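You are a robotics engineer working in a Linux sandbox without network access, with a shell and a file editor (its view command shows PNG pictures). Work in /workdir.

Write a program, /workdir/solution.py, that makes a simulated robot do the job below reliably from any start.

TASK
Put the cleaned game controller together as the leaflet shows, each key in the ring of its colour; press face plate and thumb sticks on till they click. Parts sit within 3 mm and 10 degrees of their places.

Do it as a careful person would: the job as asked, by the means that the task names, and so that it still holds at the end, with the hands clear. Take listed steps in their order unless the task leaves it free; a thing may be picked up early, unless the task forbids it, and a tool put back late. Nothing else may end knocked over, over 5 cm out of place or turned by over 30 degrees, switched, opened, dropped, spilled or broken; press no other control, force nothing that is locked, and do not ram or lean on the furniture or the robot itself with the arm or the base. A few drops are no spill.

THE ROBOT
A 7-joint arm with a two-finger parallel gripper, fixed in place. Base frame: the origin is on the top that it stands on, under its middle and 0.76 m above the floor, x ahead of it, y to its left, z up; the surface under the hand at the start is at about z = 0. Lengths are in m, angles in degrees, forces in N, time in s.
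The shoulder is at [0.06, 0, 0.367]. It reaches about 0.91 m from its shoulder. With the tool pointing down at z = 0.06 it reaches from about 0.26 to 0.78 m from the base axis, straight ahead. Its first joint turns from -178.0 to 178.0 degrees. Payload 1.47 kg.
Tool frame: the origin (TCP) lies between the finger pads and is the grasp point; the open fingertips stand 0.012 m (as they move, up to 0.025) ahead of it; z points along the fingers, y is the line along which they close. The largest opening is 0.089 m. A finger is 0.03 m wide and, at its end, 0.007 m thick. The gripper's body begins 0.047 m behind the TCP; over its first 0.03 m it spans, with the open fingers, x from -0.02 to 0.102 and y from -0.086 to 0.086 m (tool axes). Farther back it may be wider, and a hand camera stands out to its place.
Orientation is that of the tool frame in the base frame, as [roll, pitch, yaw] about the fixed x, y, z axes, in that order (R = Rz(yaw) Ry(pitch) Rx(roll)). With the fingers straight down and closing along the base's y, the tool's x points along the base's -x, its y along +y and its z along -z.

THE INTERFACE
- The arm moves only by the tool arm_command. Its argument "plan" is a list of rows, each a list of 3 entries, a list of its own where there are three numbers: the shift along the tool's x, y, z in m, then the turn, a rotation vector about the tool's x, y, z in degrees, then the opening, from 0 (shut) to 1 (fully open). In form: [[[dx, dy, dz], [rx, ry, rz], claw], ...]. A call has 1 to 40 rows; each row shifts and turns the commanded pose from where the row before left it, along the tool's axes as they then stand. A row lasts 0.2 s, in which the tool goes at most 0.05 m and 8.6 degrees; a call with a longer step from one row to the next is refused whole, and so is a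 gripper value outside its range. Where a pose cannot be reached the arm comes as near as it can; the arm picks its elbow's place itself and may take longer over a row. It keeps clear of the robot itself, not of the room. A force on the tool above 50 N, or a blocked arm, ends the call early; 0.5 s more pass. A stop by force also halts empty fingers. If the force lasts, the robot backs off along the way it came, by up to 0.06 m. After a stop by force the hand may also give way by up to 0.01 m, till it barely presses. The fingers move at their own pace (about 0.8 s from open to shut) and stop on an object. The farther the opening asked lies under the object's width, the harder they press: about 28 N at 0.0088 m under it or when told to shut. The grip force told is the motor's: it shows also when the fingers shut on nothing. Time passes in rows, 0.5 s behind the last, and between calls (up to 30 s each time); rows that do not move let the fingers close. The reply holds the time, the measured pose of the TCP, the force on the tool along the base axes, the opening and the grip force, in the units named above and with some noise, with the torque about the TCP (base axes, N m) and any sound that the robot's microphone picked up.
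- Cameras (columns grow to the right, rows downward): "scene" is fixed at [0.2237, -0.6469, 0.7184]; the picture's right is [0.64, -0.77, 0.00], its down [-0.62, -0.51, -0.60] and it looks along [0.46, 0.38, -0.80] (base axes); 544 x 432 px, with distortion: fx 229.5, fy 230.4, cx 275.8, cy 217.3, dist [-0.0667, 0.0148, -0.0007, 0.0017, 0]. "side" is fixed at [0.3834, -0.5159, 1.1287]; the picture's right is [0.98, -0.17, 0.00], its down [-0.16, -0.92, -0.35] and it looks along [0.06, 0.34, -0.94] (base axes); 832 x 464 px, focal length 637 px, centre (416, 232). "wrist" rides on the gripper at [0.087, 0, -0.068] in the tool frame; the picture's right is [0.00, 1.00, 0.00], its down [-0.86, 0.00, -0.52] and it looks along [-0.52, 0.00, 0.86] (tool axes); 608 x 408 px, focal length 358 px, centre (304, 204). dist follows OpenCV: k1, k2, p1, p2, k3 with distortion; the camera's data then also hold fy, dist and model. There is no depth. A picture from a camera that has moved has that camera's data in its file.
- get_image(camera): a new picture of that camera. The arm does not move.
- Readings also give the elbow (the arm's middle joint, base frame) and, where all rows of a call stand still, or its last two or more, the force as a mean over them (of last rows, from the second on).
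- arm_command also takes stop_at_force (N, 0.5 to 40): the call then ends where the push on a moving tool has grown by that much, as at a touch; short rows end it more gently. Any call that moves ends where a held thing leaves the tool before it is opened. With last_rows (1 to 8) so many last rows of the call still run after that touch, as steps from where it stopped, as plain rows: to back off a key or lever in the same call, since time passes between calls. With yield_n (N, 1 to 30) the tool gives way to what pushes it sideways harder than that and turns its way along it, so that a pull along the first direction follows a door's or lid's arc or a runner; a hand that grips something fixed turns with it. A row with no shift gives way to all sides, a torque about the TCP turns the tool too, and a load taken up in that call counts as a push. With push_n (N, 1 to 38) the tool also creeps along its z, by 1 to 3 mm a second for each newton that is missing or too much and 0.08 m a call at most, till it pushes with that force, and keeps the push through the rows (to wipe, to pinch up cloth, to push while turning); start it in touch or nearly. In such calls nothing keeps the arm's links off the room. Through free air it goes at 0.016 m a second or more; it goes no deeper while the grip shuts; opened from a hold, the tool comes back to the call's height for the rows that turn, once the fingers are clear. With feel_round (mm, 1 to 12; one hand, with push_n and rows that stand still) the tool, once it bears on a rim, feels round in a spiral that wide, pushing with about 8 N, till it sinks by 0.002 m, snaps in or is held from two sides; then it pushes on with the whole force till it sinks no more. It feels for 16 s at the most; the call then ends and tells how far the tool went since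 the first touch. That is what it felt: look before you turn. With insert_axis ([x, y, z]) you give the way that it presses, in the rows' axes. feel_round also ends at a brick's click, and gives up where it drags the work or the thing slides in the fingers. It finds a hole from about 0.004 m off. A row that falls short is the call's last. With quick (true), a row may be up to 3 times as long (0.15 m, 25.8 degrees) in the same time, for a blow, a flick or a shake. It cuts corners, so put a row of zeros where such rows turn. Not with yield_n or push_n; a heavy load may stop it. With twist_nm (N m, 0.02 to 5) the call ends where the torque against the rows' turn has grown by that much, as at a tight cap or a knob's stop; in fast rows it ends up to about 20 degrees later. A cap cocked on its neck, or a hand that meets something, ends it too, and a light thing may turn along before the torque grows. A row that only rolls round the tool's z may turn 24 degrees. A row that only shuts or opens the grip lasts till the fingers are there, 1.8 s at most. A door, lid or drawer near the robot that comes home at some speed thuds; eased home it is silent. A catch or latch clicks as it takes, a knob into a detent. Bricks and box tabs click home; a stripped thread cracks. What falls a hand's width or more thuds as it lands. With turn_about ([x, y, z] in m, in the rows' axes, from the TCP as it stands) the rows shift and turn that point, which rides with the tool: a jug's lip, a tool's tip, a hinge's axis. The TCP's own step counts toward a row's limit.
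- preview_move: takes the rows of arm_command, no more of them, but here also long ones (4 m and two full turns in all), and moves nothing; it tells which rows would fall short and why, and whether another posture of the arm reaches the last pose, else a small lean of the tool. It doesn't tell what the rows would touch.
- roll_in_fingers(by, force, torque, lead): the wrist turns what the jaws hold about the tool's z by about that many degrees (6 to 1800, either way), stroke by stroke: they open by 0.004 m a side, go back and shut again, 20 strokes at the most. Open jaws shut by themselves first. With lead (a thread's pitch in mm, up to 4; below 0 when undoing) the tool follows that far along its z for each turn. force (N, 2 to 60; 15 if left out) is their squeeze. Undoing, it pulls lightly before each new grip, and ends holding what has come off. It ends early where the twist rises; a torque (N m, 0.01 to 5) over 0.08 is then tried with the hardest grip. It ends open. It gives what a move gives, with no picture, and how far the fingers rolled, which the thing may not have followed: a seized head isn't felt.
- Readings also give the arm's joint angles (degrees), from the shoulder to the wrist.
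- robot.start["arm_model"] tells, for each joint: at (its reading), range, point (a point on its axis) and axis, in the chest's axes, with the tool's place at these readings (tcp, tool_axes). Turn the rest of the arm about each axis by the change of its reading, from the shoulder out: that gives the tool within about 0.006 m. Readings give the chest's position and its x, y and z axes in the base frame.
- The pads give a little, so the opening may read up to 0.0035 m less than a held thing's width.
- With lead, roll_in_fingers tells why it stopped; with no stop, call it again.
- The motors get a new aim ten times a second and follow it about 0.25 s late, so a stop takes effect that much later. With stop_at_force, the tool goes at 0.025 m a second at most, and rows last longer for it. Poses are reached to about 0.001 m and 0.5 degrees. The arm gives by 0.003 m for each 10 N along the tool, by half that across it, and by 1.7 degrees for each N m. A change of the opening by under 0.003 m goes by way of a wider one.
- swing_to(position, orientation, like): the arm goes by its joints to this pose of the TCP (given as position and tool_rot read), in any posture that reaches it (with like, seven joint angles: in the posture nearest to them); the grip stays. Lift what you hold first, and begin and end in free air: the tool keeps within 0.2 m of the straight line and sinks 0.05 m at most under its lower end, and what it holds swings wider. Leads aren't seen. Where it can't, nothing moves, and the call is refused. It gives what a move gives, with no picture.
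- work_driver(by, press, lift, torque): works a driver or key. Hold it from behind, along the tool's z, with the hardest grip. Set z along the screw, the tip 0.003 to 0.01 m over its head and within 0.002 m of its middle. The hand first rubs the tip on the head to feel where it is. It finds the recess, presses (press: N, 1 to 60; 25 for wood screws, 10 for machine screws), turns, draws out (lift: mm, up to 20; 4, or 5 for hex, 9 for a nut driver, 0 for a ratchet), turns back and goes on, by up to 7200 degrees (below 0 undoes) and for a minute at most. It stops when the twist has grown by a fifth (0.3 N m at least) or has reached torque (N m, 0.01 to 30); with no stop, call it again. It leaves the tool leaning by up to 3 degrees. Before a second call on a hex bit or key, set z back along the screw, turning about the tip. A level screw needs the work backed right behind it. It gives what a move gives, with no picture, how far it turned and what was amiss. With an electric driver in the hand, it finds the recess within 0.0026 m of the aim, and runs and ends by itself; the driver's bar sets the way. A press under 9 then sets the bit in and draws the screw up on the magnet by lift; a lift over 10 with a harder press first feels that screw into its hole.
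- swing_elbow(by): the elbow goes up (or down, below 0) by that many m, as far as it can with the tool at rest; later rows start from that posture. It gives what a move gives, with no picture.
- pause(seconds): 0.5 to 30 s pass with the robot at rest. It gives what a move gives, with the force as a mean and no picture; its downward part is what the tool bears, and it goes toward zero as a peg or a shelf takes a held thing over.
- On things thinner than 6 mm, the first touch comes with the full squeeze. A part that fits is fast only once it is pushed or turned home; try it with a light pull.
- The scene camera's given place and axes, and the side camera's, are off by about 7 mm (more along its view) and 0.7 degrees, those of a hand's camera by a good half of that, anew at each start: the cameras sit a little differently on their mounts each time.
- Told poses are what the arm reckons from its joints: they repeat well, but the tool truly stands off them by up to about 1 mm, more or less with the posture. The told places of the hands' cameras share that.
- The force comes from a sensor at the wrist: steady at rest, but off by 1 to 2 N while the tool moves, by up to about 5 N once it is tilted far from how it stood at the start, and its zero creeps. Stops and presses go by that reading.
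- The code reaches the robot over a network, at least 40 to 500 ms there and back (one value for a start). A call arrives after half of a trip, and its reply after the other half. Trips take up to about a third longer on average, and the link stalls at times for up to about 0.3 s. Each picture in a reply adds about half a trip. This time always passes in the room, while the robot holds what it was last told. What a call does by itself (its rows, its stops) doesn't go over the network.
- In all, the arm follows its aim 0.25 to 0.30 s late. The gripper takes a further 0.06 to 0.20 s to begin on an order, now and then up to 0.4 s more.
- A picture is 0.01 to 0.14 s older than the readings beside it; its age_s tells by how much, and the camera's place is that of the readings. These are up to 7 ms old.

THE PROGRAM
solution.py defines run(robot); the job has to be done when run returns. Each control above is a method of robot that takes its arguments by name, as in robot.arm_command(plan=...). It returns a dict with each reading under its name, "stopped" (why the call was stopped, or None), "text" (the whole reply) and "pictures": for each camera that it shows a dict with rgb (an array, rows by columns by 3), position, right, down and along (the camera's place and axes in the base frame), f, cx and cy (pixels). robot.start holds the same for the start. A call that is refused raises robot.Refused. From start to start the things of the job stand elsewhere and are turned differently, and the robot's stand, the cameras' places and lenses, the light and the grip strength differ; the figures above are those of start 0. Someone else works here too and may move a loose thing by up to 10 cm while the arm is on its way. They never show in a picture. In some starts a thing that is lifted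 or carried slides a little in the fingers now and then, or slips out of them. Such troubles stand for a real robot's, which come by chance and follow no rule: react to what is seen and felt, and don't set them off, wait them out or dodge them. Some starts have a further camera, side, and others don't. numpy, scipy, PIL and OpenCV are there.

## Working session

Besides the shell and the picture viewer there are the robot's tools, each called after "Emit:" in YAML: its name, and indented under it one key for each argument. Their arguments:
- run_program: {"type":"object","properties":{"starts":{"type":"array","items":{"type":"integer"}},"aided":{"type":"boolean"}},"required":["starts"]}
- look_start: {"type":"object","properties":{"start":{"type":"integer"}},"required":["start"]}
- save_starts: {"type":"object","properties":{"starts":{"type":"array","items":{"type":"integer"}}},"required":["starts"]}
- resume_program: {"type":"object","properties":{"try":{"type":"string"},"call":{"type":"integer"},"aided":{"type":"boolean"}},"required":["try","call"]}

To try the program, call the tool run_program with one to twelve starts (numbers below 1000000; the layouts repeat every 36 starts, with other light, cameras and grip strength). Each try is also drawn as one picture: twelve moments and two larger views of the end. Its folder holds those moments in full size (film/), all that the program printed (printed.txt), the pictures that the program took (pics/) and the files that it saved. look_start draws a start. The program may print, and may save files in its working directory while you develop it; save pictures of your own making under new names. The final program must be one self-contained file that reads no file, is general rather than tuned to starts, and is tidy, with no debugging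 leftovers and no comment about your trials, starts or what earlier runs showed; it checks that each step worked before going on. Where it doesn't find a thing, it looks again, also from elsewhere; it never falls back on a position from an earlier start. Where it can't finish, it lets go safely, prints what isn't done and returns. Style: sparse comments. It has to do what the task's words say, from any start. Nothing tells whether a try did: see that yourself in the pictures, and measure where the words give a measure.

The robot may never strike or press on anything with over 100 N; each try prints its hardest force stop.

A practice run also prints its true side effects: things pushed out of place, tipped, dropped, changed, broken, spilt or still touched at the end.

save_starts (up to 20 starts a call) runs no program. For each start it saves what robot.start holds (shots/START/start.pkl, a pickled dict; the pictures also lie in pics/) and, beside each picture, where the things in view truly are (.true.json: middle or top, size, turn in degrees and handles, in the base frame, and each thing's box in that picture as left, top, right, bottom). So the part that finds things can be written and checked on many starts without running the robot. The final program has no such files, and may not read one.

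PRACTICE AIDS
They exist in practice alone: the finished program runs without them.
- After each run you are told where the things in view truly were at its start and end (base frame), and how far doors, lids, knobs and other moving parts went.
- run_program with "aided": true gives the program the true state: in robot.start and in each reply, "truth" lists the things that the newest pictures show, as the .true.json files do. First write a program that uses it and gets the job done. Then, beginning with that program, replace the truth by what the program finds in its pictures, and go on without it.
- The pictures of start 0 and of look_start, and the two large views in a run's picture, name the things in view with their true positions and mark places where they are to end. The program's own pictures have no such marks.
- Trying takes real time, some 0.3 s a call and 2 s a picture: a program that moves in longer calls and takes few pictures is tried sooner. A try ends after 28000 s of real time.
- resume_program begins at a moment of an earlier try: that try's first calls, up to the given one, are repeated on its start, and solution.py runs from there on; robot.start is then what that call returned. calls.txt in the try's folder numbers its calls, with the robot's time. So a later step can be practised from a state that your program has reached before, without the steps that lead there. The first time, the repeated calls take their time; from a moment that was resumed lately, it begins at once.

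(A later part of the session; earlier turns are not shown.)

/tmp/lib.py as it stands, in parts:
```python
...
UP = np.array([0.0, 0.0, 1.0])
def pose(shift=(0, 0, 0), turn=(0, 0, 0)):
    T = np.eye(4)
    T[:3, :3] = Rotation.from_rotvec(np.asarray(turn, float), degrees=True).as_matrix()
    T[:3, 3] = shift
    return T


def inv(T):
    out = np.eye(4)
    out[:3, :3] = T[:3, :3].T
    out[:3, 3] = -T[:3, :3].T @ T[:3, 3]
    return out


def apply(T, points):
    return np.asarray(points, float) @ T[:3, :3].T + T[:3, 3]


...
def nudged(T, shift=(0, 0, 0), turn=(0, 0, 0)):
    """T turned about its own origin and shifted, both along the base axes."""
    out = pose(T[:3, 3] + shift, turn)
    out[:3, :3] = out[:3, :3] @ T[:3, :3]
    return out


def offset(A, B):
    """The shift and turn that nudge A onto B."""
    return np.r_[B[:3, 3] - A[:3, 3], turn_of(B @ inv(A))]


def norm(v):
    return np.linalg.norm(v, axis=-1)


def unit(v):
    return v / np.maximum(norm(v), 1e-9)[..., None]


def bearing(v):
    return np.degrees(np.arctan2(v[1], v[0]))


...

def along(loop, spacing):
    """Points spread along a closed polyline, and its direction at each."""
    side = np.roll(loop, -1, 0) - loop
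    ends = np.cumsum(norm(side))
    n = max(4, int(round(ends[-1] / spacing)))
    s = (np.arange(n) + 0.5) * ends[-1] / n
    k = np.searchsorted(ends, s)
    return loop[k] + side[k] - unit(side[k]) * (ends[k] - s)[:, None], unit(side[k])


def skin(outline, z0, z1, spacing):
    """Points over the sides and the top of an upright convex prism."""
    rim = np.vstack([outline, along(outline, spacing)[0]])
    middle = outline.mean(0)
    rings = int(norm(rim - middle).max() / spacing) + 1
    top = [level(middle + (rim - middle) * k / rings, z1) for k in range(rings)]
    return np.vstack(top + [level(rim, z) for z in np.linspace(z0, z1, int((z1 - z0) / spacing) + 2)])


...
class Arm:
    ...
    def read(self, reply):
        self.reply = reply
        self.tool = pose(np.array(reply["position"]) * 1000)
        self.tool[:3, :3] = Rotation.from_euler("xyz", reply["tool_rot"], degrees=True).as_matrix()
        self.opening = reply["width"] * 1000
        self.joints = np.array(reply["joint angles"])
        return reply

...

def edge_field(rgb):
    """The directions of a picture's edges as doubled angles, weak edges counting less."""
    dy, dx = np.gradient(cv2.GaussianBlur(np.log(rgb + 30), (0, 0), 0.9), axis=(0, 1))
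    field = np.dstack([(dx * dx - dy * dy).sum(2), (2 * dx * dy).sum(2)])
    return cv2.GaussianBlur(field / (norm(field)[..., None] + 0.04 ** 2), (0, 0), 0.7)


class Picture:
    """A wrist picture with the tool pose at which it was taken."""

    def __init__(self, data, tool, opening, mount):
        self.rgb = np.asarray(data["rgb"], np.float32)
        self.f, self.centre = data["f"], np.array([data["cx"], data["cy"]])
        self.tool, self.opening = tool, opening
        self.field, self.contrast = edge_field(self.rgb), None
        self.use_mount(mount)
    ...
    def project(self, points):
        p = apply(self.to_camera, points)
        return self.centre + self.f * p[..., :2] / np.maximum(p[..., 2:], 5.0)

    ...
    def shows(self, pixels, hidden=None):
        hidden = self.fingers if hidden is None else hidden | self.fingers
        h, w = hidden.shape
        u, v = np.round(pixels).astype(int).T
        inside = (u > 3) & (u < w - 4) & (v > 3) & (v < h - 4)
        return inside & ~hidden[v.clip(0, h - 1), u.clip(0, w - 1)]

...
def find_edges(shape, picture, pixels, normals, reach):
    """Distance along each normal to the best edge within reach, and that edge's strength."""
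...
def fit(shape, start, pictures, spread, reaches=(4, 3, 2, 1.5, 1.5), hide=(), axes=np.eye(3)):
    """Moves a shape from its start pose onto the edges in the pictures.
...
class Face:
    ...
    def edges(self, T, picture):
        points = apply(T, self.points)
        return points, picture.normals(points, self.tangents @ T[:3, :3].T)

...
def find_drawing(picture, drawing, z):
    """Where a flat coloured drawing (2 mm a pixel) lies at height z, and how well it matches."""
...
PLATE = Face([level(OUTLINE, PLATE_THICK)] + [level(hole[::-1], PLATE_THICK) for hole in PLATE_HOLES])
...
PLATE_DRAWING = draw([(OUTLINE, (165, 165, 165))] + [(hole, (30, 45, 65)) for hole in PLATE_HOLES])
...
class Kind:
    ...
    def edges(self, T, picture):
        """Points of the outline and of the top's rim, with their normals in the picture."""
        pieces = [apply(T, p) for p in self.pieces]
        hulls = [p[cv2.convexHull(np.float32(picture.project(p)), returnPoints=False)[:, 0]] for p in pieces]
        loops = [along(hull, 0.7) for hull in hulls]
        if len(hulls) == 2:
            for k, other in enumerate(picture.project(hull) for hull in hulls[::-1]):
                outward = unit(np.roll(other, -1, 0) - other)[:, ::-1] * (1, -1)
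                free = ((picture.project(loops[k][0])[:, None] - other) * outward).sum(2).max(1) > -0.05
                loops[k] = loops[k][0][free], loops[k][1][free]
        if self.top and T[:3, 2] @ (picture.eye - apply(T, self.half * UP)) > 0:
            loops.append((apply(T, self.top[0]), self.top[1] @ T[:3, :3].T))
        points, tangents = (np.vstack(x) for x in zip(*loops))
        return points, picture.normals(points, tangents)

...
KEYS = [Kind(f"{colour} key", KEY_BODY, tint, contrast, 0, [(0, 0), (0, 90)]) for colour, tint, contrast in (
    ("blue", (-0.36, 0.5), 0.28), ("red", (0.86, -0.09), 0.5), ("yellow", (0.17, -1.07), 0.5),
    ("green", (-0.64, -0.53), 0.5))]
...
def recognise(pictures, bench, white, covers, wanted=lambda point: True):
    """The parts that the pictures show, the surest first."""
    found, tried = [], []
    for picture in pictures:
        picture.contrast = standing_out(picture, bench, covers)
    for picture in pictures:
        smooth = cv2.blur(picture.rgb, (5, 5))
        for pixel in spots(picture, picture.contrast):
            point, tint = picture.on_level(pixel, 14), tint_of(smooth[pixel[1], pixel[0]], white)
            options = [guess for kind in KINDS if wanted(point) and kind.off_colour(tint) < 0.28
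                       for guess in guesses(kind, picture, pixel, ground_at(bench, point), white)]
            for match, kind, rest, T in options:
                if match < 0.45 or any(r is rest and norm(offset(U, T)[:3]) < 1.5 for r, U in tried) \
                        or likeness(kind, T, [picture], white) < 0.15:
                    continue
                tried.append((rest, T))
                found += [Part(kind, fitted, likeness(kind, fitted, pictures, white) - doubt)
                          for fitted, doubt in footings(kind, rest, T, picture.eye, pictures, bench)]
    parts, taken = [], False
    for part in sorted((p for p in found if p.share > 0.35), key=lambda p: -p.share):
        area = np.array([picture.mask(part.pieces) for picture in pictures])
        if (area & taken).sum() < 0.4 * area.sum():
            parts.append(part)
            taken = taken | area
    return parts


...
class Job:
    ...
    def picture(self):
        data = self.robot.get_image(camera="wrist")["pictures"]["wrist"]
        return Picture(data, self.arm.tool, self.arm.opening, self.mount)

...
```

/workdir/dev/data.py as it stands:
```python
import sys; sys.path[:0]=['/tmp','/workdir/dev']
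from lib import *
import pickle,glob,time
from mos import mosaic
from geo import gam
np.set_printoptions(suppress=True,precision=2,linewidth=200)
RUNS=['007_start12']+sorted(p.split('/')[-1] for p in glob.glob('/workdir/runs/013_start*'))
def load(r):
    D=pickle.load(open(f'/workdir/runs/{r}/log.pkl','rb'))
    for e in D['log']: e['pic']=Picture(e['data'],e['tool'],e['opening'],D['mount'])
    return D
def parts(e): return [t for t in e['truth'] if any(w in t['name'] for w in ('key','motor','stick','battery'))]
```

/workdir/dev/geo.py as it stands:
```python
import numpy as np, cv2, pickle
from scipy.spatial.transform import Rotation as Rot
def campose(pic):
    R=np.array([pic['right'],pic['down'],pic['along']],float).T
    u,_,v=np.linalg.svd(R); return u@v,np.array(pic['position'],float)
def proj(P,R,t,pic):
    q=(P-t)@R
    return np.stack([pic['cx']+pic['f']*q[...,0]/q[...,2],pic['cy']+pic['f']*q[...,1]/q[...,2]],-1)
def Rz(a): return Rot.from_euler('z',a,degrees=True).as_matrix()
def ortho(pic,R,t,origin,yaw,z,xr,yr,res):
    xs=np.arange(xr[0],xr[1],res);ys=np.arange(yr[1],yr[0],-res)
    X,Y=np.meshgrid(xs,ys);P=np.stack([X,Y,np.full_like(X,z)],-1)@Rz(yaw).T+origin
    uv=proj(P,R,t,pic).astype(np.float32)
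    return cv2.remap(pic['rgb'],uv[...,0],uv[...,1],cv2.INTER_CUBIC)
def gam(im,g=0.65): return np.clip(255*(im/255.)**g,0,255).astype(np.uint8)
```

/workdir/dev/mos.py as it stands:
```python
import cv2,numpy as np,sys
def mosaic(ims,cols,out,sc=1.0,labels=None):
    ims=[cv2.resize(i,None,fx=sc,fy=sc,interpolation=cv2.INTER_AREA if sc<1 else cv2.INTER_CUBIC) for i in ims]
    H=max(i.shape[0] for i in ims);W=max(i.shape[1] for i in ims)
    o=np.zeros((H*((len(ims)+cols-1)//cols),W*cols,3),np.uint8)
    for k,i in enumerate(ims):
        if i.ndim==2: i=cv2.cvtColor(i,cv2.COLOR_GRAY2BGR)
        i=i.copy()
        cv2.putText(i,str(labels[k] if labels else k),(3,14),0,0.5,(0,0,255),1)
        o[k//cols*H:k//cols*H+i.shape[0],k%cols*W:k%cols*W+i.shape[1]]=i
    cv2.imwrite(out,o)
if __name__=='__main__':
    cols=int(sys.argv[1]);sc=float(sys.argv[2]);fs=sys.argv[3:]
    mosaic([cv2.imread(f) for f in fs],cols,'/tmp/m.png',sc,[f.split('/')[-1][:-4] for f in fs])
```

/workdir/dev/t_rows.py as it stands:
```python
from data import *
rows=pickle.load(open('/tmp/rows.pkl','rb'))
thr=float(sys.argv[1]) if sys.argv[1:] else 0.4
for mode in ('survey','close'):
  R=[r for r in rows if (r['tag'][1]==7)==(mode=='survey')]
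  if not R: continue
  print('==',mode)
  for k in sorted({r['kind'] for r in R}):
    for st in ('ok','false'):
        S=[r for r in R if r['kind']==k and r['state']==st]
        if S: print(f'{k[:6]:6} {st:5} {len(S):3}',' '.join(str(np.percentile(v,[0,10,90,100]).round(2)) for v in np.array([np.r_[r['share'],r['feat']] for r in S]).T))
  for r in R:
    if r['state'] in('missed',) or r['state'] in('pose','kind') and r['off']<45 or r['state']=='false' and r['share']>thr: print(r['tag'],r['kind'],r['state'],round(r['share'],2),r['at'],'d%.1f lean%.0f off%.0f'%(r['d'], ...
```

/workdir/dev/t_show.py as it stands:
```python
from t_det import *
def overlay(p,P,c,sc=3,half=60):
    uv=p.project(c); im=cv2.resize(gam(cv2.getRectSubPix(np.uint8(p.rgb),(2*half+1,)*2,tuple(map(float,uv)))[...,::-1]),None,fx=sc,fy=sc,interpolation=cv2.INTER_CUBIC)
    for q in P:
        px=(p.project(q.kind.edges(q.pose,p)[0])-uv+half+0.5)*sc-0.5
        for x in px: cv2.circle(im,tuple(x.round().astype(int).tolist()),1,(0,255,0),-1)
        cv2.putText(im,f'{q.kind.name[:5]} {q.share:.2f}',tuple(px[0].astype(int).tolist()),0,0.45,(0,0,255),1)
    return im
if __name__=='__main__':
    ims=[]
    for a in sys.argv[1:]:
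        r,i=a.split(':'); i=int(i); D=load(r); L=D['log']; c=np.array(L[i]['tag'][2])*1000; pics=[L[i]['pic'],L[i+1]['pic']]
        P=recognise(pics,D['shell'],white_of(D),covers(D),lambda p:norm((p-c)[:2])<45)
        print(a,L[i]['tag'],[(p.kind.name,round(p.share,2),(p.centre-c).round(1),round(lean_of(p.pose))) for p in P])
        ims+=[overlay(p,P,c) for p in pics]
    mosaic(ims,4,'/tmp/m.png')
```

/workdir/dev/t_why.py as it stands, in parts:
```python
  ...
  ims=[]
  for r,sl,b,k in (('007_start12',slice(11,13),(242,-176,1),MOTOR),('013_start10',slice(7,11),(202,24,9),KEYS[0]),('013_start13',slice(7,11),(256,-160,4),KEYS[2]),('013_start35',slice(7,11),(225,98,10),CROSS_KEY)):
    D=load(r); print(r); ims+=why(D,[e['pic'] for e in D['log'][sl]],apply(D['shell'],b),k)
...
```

View /tmp/m.png

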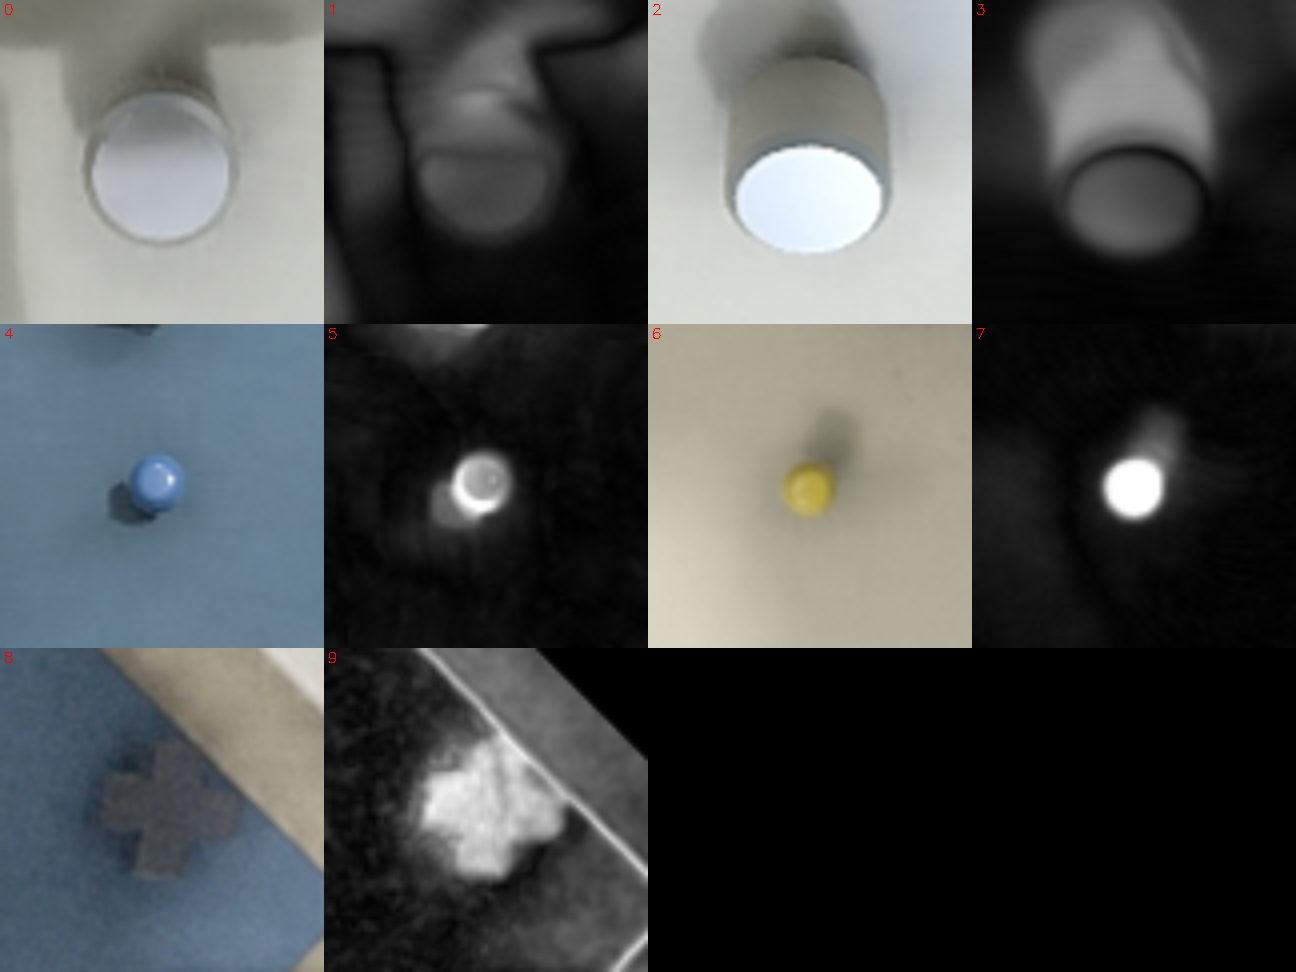

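```bash
cd /workdir; python - <<'E'
p='/workdir/src/b_vision.py'; s=open(p).read()
a=s.index('def edge_field'); b=s.index('class Picture')
s=s[:a]+'''def edge_field(rgb):
    """The directions of a picture's edges as doubled angles; weak edges and soft shadows count less."""
    fine, soft = (np.gradient(cv2.GaussianBlur(np.log(rgb + 30), (0, 0), blur), axis=(0, 1)) for blur in (0.9, 2.5))
    sharp = (np.hypot(*map(norm, fine)) - np.hypot(*map(norm, soft))).clip(0)[..., None] ** 2
    dy, dx = fine
    field = unit(np.dstack([(dx * dx - dy * dy).sum(2), (2 * dx * dy).sum(2)])) * sharp / (sharp + 0.016 ** 2)
    return cv2.GaussianBlur(np.float32(field), (0, 0), 0.6)


'''+s[b:]
open(p,'w').write(s)
E
cat src/[a-z]_*.py > /tmp/lib.py; cd dev; python t_why.py; cat > /tmp/v.py <<'E'
import sys; sys.path[:0]=['/workdir/dev']
from t_show import *
D=load('013_start13'); pics=[e['pic'] for e in D['log'][7:11]]; T=pose(apply(D['shell'],(256,-160,4)))
for p in pics:
    P,N=KEYS[2].edges(T,p); px=p.project(P); print(len(P),p.shows(px).sum(),px.mean(0)); 
    if p.shows(px).any(): print(np.array(find_edges(KEYS[2],p,px,N,4))[:,::3])
for k in range(1,6): print(offset(T,fit(KEYS[2],T,pics,(3,3,.4,.2,.2,10),(4,3,2,1.5,1.5)[:k])[0]))
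E
python /tmp/v.py
```

```text
007_start12
 view [0.1  0.16 0.98]
   [352 174] [22.04 -0.18  6.9 ] [ 0.04 -0.11] 0.13173470640270296
      0.45 [20.13 -3.36 -0.5 ] 0.0 0.02 [(array([19.9, -3. , -0.4]), np.float64(0.0))]
      0.68 [18.79 -3.37  1.  ] 90.0 0.04 [(array([18.8, -3. ,  1. ]), np.float64(0.01))]
   [304 183] [4.29 7.2  6.9 ] [ 0.02 -0.09] 0.10512857354587093
      0.69 [-2.42 -1.3  -0.5 ] 0.0 0.18 [(array([-0.2, -0.1, -0.9]), np.float64(0.61))]
      0.74 [ 0.43 -0.47  1.  ] 90.0 0.28 [(array([0.4, 0.9, 0.2]), np.float64(0.42))]
   [254 234] [-24.16   0.89   6.9 ] [ 0.05 -0.13] 0.15215165213479168
      0.46 [-24.76   3.4   -0.5 ] 0.0 0.03 [(array([-24.9,   3.1,  -0.6]), np.float64(0.0))]
      0.66 [-24.36   3.61   1.  ] 90.0 0.09 [(array([-23.8,   2.5,   0.8]), np.float64(0.0))]
 view [0.36 0.55 0.75]
   [305 185] [ 7.5  12.67  6.9 ] [ 0.05 -0.16] 0.1781914193598765
      0.82 [ 0.38 -0.01 -0.5 ] 0.0 0.59 [(array([-0.2, -0.1, -0.9]), np.float64(0.64))]
      0.85 [ 4.85 10.29  1.  ] 90.0 0.27 [(array([ 4.4, 10.1,  0.7]), np.float64(0.15))]
013_start10
 view [0.01 0.06 1.  ]
   [301 182] [ 1.65  1.24 -1.54] [-0.39  0.49] 0.02776981457685666
      1.06 [ 0.18 -1.26  1.25] 0.0 0.6 [(array([ 0.7, -3.9,  1.3]), np.float64(0.16))]
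      0.76 [ 2.43 -0.03 -3.6 ] 90.0 0.29 [(array([ 1.1,  0.1, -3.6]), np.float64(0.28))]
013_start13
 view [-0.06  0.01  1.  ]
   [327 215] [ 1.78 -0.48  3.52] [ 0.15 -1.1 ] 0.023383514695935196
      1.25 [ 0.1  -0.97  0.25] 0.0 0.81 [(array([ 2.8, -2. ,  0.2]), np.float64(0.27))]
      0.81 [ 1.91  5.34 -4.6 ] 90.0 0.0 [(array([ 1.9,  6.2, -4.6]), 0.0)]
013_start35
 view [-0.22 -0.05  0.97]
   [380 182] [-4.23  1.1  -2.47] [-0.05  0.13] 0.0015125945159957354
      0.61 [ 2.79 -0.01  0.  ] 0.0 0.24 [(array([3. , 0.4, 0. ]), np.float64(0.22))]
      0.66 [ 0.16 -1.11  3.2 ] 90.0 0.27 [(array([ 0.6, -1.6,  3.2]), np.float64(0.25))]
      0.73 [0.34 1.73 2.48] 90.0 0.34 [(array([0.3, 1.6, 2.5]), np.float64(0.35))]
99 0 [384.03 714.05]
101 0 [465.56 443.66]
95 95 [324.1  213.45]
[[ 2.6   0.   -0.12  0.11 -0.44 -0.78 -0.66 -0.64 -0.65 -0.64 -0.67 -0.69 -0.7  -0.77 -0.41  2.33  3.03  0.58  0.46  0.64  3.11  3.01  2.99  2.96  2.95  2.98  2.97  2.97  2.96  2.98  2.83  2.61]
 [ 9.53  8.45  7.42  7.26  7.85  8.54  7.56  7.66  7.72  7.67  7.64  7.54  7.45  7.3   7.08  6.99  8.34  9.48 10.34 10.    8.77  9.65  9.97 10.1  10.02 10.21 10.42 10.43 10.28  9.98  8.9   9.82]]
103 0 [217.77 445.23]
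[ 0.27 -1.22 -0.01  0.   -0.   -0.1 ]
[ 0.58 -1.46 -0.02  0.   -0.01  2.94]
[ 1.45 -2.24 -0.02 -0.    0.   -0.62]
[ 2.42 -2.41 -0.02  0.01  0.01  8.48]
[ 2.65 -2.13 -0.    0.    0.01 -1.53]
```

```bash
cd /workdir; python - <<'E'
p='/workdir/src/a_core.py'; s=open(p).read()
a=s.index('def along'); b=s.index('def skin')
s=s[:a]+'''def along(loop, spacing, seen=None):
    """Points spread evenly along a closed polyline, or along its image `seen`, and its direction at each."""
    seen = loop if seen is None else seen
    side, lengths = np.roll(loop, -1, 0) - loop, norm(np.roll(seen, -1, 0) - seen)
    ends = np.cumsum(lengths)
    n = max(4, int(round(ends[-1] / spacing)))
    s = (np.arange(n) + 0.5) * ends[-1] / n
    k = np.searchsorted(ends, s)
    return loop[k] + side[k] * (1 - (ends[k] - s) / lengths[k])[:, None], unit(side[k])


'''+s[b:]
open(p,'w').write(s)
p='/workdir/src/d_parts.py'; s=open(p).read()
s=s.replace("loops = [along(hull, 0.7) for hull in hulls]","spacing = 0.7 * picture.f / norm(T[:3, 3] - picture.eye)\n        loops = [along(hull, spacing, picture.project(hull)) for hull in hulls]")
s=s.replace("p.share > 0.35","p.share > 0.25")
open(p,'w').write(s)
E
cat src/[a-z]_*.py > /tmp/lib.py
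cd dev; export OMP_NUM_THREADS=1 OPENBLAS_NUM_THREADS=1; time python t_rec.py survey close; python t_rows.py 0.4
```

```text
== survey
batter ok     13 [0.73 0.74 0.86 0.88]
blue k ok     12 [0.54 0.56 0.83 0.87]
cross  ok     12 [0.42 0.48 0.55 0.56]
cross  false   4 [0.29 0.31 0.63 0.74]
green  ok     13 [0.61 0.66 0.84 0.87]
motor  ok     26 [0.39 0.49 0.7  0.82]
motor  false  11 [0.26 0.26 0.42 0.43]
red ke ok     13 [0.72 0.75 0.87 0.91]
thumb  ok     26 [0.56 0.61 0.85 0.88]
thumb  false   1 [0.25 0.25 0.25 0.25]
yellow ok     13 [0.65 0.71 0.89 0.9 ]
yellow false   1 [0.35 0.35 0.35 0.35]
('013_start23', 7) cross key false 0.74 [-159.   18.   10.] d294.0 lean0 off0 
('013_start23', 7) motor false 0.43 [-257.   34.    3.] d393.0 lean16 off0 
('013_start23', 7) motor false 0.42 [-267.   50.    3.] d403.9 lean14 off0 
('013_start35', 7) cross key pose 0.28 [224.  99.  12.] d3.3 lean90 off0 ('cross key', 0)
('013_start9', 7) blue key pose 0.53 [-129.  -76.   10.] d5.2 lean0 off0 ('blue push key', 0)
== close
batter ok     23 [0.67 0.72 0.88 0.9 ]
blue k ok     17 [0.49 0.55 0.81 0.83]
cross  ok     20 [0.42 0.52 0.66 0.68]
green  ok     19 [0.68 0.73 0.82 0.83]
motor  ok     29 [0.52 0.58 0.68 0.7 ]
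red ke ok     15 [0.62 0.73 0.87 0.9 ]
thumb  ok     35 [0.44 0.62 0.86 0.87]
thumb  false   1 [0.29 0.29 0.29 0.29]
yellow ok     20 [0.63 0.7  0.85 0.89]
real	3m44.248s
user	7m15.902s
sys	0m2.819s
```

```bash
cd /workdir; ls pics runs; ls runs/00[3-6]*/pics | head -60; cat > /tmp/v.py <<'E'
import sys; sys.path[:0]=['/workdir/dev']
from data import *
from geo import *
best=[]
M=pickle.load(open('/workdir/dev/matposes.pkl','rb'))
ims=[]
for s in range(36):
    S=pickle.load(open(f'/workdir/shots/{s}/start.pkl','rb'))
    if 'side' in S['pictures']:
        d=S['pictures']['side']; R,t=campose(d)
        X,Z=np.meshgrid(np.arange(285,520,0.5),np.arange(265,0,-0.435))
        P=apply(M[s],np.dstack([X,-35+0.57*Z,Z-6]))/1000
        uv=proj(P,R,t,d).astype(np.float32); ims.append(cv2.remap(d['rgb'],uv[...,0],uv[...,1],cv2.INTER_CUBIC)[...,::-1])
mosaic(ims[:3],3,'/tmp/m.png')
E
python /tmp/v.py
```

```text
pics:

runs:
003_start2
004_start2
005_start2
006_start35
007_start0
007_start12
007_start35
008_start35
009_start2
010_start2
011_start2
012_start2
013_start0
013_start10
013_start13
013_start18
013_start2
013_start21
013_start22
013_start23
013_start28
013_start29
013_start35
013_start9
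runs/003_start2/pics:
000_scene.json
000_scene.png
000_side.json
000_side.png
000_wrist.json
000_wrist.png
003_wrist.json
003_wrist.png

runs/004_start2/pics:
000_scene.json
000_scene.png
000_side.json
000_side.png
000_wrist.json
000_wrist.png
003_wrist.json
003_wrist.png
005_wrist.json
005_wrist.png
008_wrist.json
008_wrist.png
010_wrist.json
010_wrist.png
013_wrist.json
013_wrist.png
015_wrist.json
015_wrist.png
017_wrist.json
017_wrist.png
020_wrist.json
020_wrist.png
022_wrist.json
022_wrist.png
025_wrist.json
025_wrist.png
027_wrist.json
027_wrist.png
029_wrist.json
029_wrist.png

runs/005_start2/pics:
000_scene.json
000_scene.png
000_side.json
000_side.png
000_wrist.json
000_wrist.png
003_wrist.json
003_wrist.png
005_wrist.json
005_wrist.png
008_wrist.json
008_wrist.png
010_wrist.json
010_wrist.png
012_wrist.json
012_wrist.png
015_wrist.json
```

View /tmp/m.png

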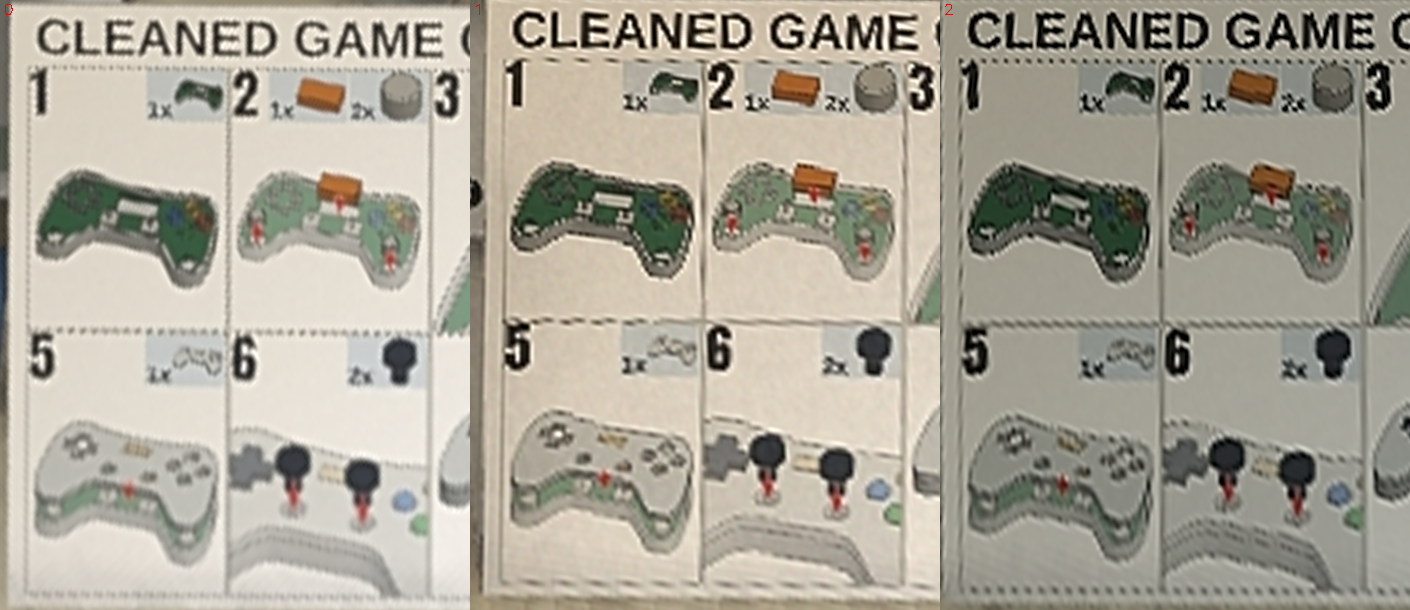

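```bash
cd /workdir/dev; cat > /tmp/v.py <<'E'
import sys; sys.path[:0]=['/workdir/dev']
from t_show import *
ims=[]
for r in RUNS:
    D=load(r); out=[]
    for i,e in enumerate(D['log']):
        if i==7 or e['tag'] and 'plate' in str(e['tag'][1]):
            p=e['pic']; g,m=find_drawing(p,PLATE_DRAWING,15); T,sh=fit(PLATE,nudged(g,6*UP),[p],(9,9,6,1,1,4),(6,4,3,2,1.5,1.5)); L=inv(D['shell'])@T
            out.append(f'{m:.2f}/{sh:.2f} {L[:3,3].round()} {bearing(L[:3,0]):.0f}')
            if r[-2:] in('23','29') or i==7 and r[-2:] in ('12','35'): ims.append(gam(p.rgb[...,::-1]))
    print(r,*out,sep=' | ')
mosaic(ims,3,'/tmp/m.png')
E
python /tmp/v.py
```

```text
007_start12 | 0.43/0.92 [-221.   27.    1.] -87 | 0.42/0.96 [-221.   27.    1.] -87 | 0.41/0.10 [-455.   91.   -0.] -174
013_start0 | 0.65/0.97 [-182.    0.    1.] -0 | 0.65/0.99 [-182.   -0.    1.] 0 | 0.64/0.92 [-183.   -0.    0.] 0
013_start10 | 0.66/0.99 [-183.    0.    1.] 0 | 0.64/0.99 [-182.    0.    1.] 0 | 0.61/0.99 [-183.   -0.    1.] 0
013_start13 | 0.64/0.79 [-181.    0.    2.] -0 | 0.65/0.88 [-182.    0.    1.] 0 | 0.68/0.88 [-183.    1.    1.] -0
013_start18 | 0.80/0.65 [-181.   -1.    2.] -0 | 0.77/0.81 [-182.    0.    1.] 0 | 0.67/0.89 [-183.   -1.    1.] 0
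013_start2 | 0.61/0.90 [-182.   -0.    1.] -0 | 0.63/0.98 [-181.   -0.    0.] -0 | 0.62/0.99 [-182.    0.    1.] -0
013_start21 | 0.64/0.90 [-182.   -0.    2.] -0 | 0.65/0.99 [-182.    0.    1.] -0 | 0.59/1.00 [-182.   -1.    1.] -0
013_start22 | 0.68/0.69 [-182.    1.    2.] 0 | 0.62/0.82 [-182.    0.    1.] -0 | 0.57/0.89 [-181.   -0.    1.] -0
013_start23 | 0.45/0.09 [-12. 154.   3.] 179 | 0.44/0.84 [-202.   51.    1.] 164 | 0.42/0.05 [-353.   87.    3.] -47
013_start28 | 0.64/0.98 [-182.   -0.    1.] -0 | 0.63/0.99 [-182.   -0.    1.] 0 | 0.64/0.98 [-182.   -0.    1.] -0
013_start29 | 0.64/0.96 [-181.    0.    1.] -0 | 0.64/0.98 [-182.    0.    1.] -0
013_start35 | 0.62/0.77 [-180.    1.    1.] -0 | 0.64/0.90 [-182.    0.    1.] -0 | 0.58/0.94 [-182.    0.    1.] -0
013_start9 | 0.82/0.98 [-182.    0.    1.] 0 | 0.77/0.98 [-182.   -1.    1.] 0 | 0.79/0.97 [-182.   -0.    1.] 0
```

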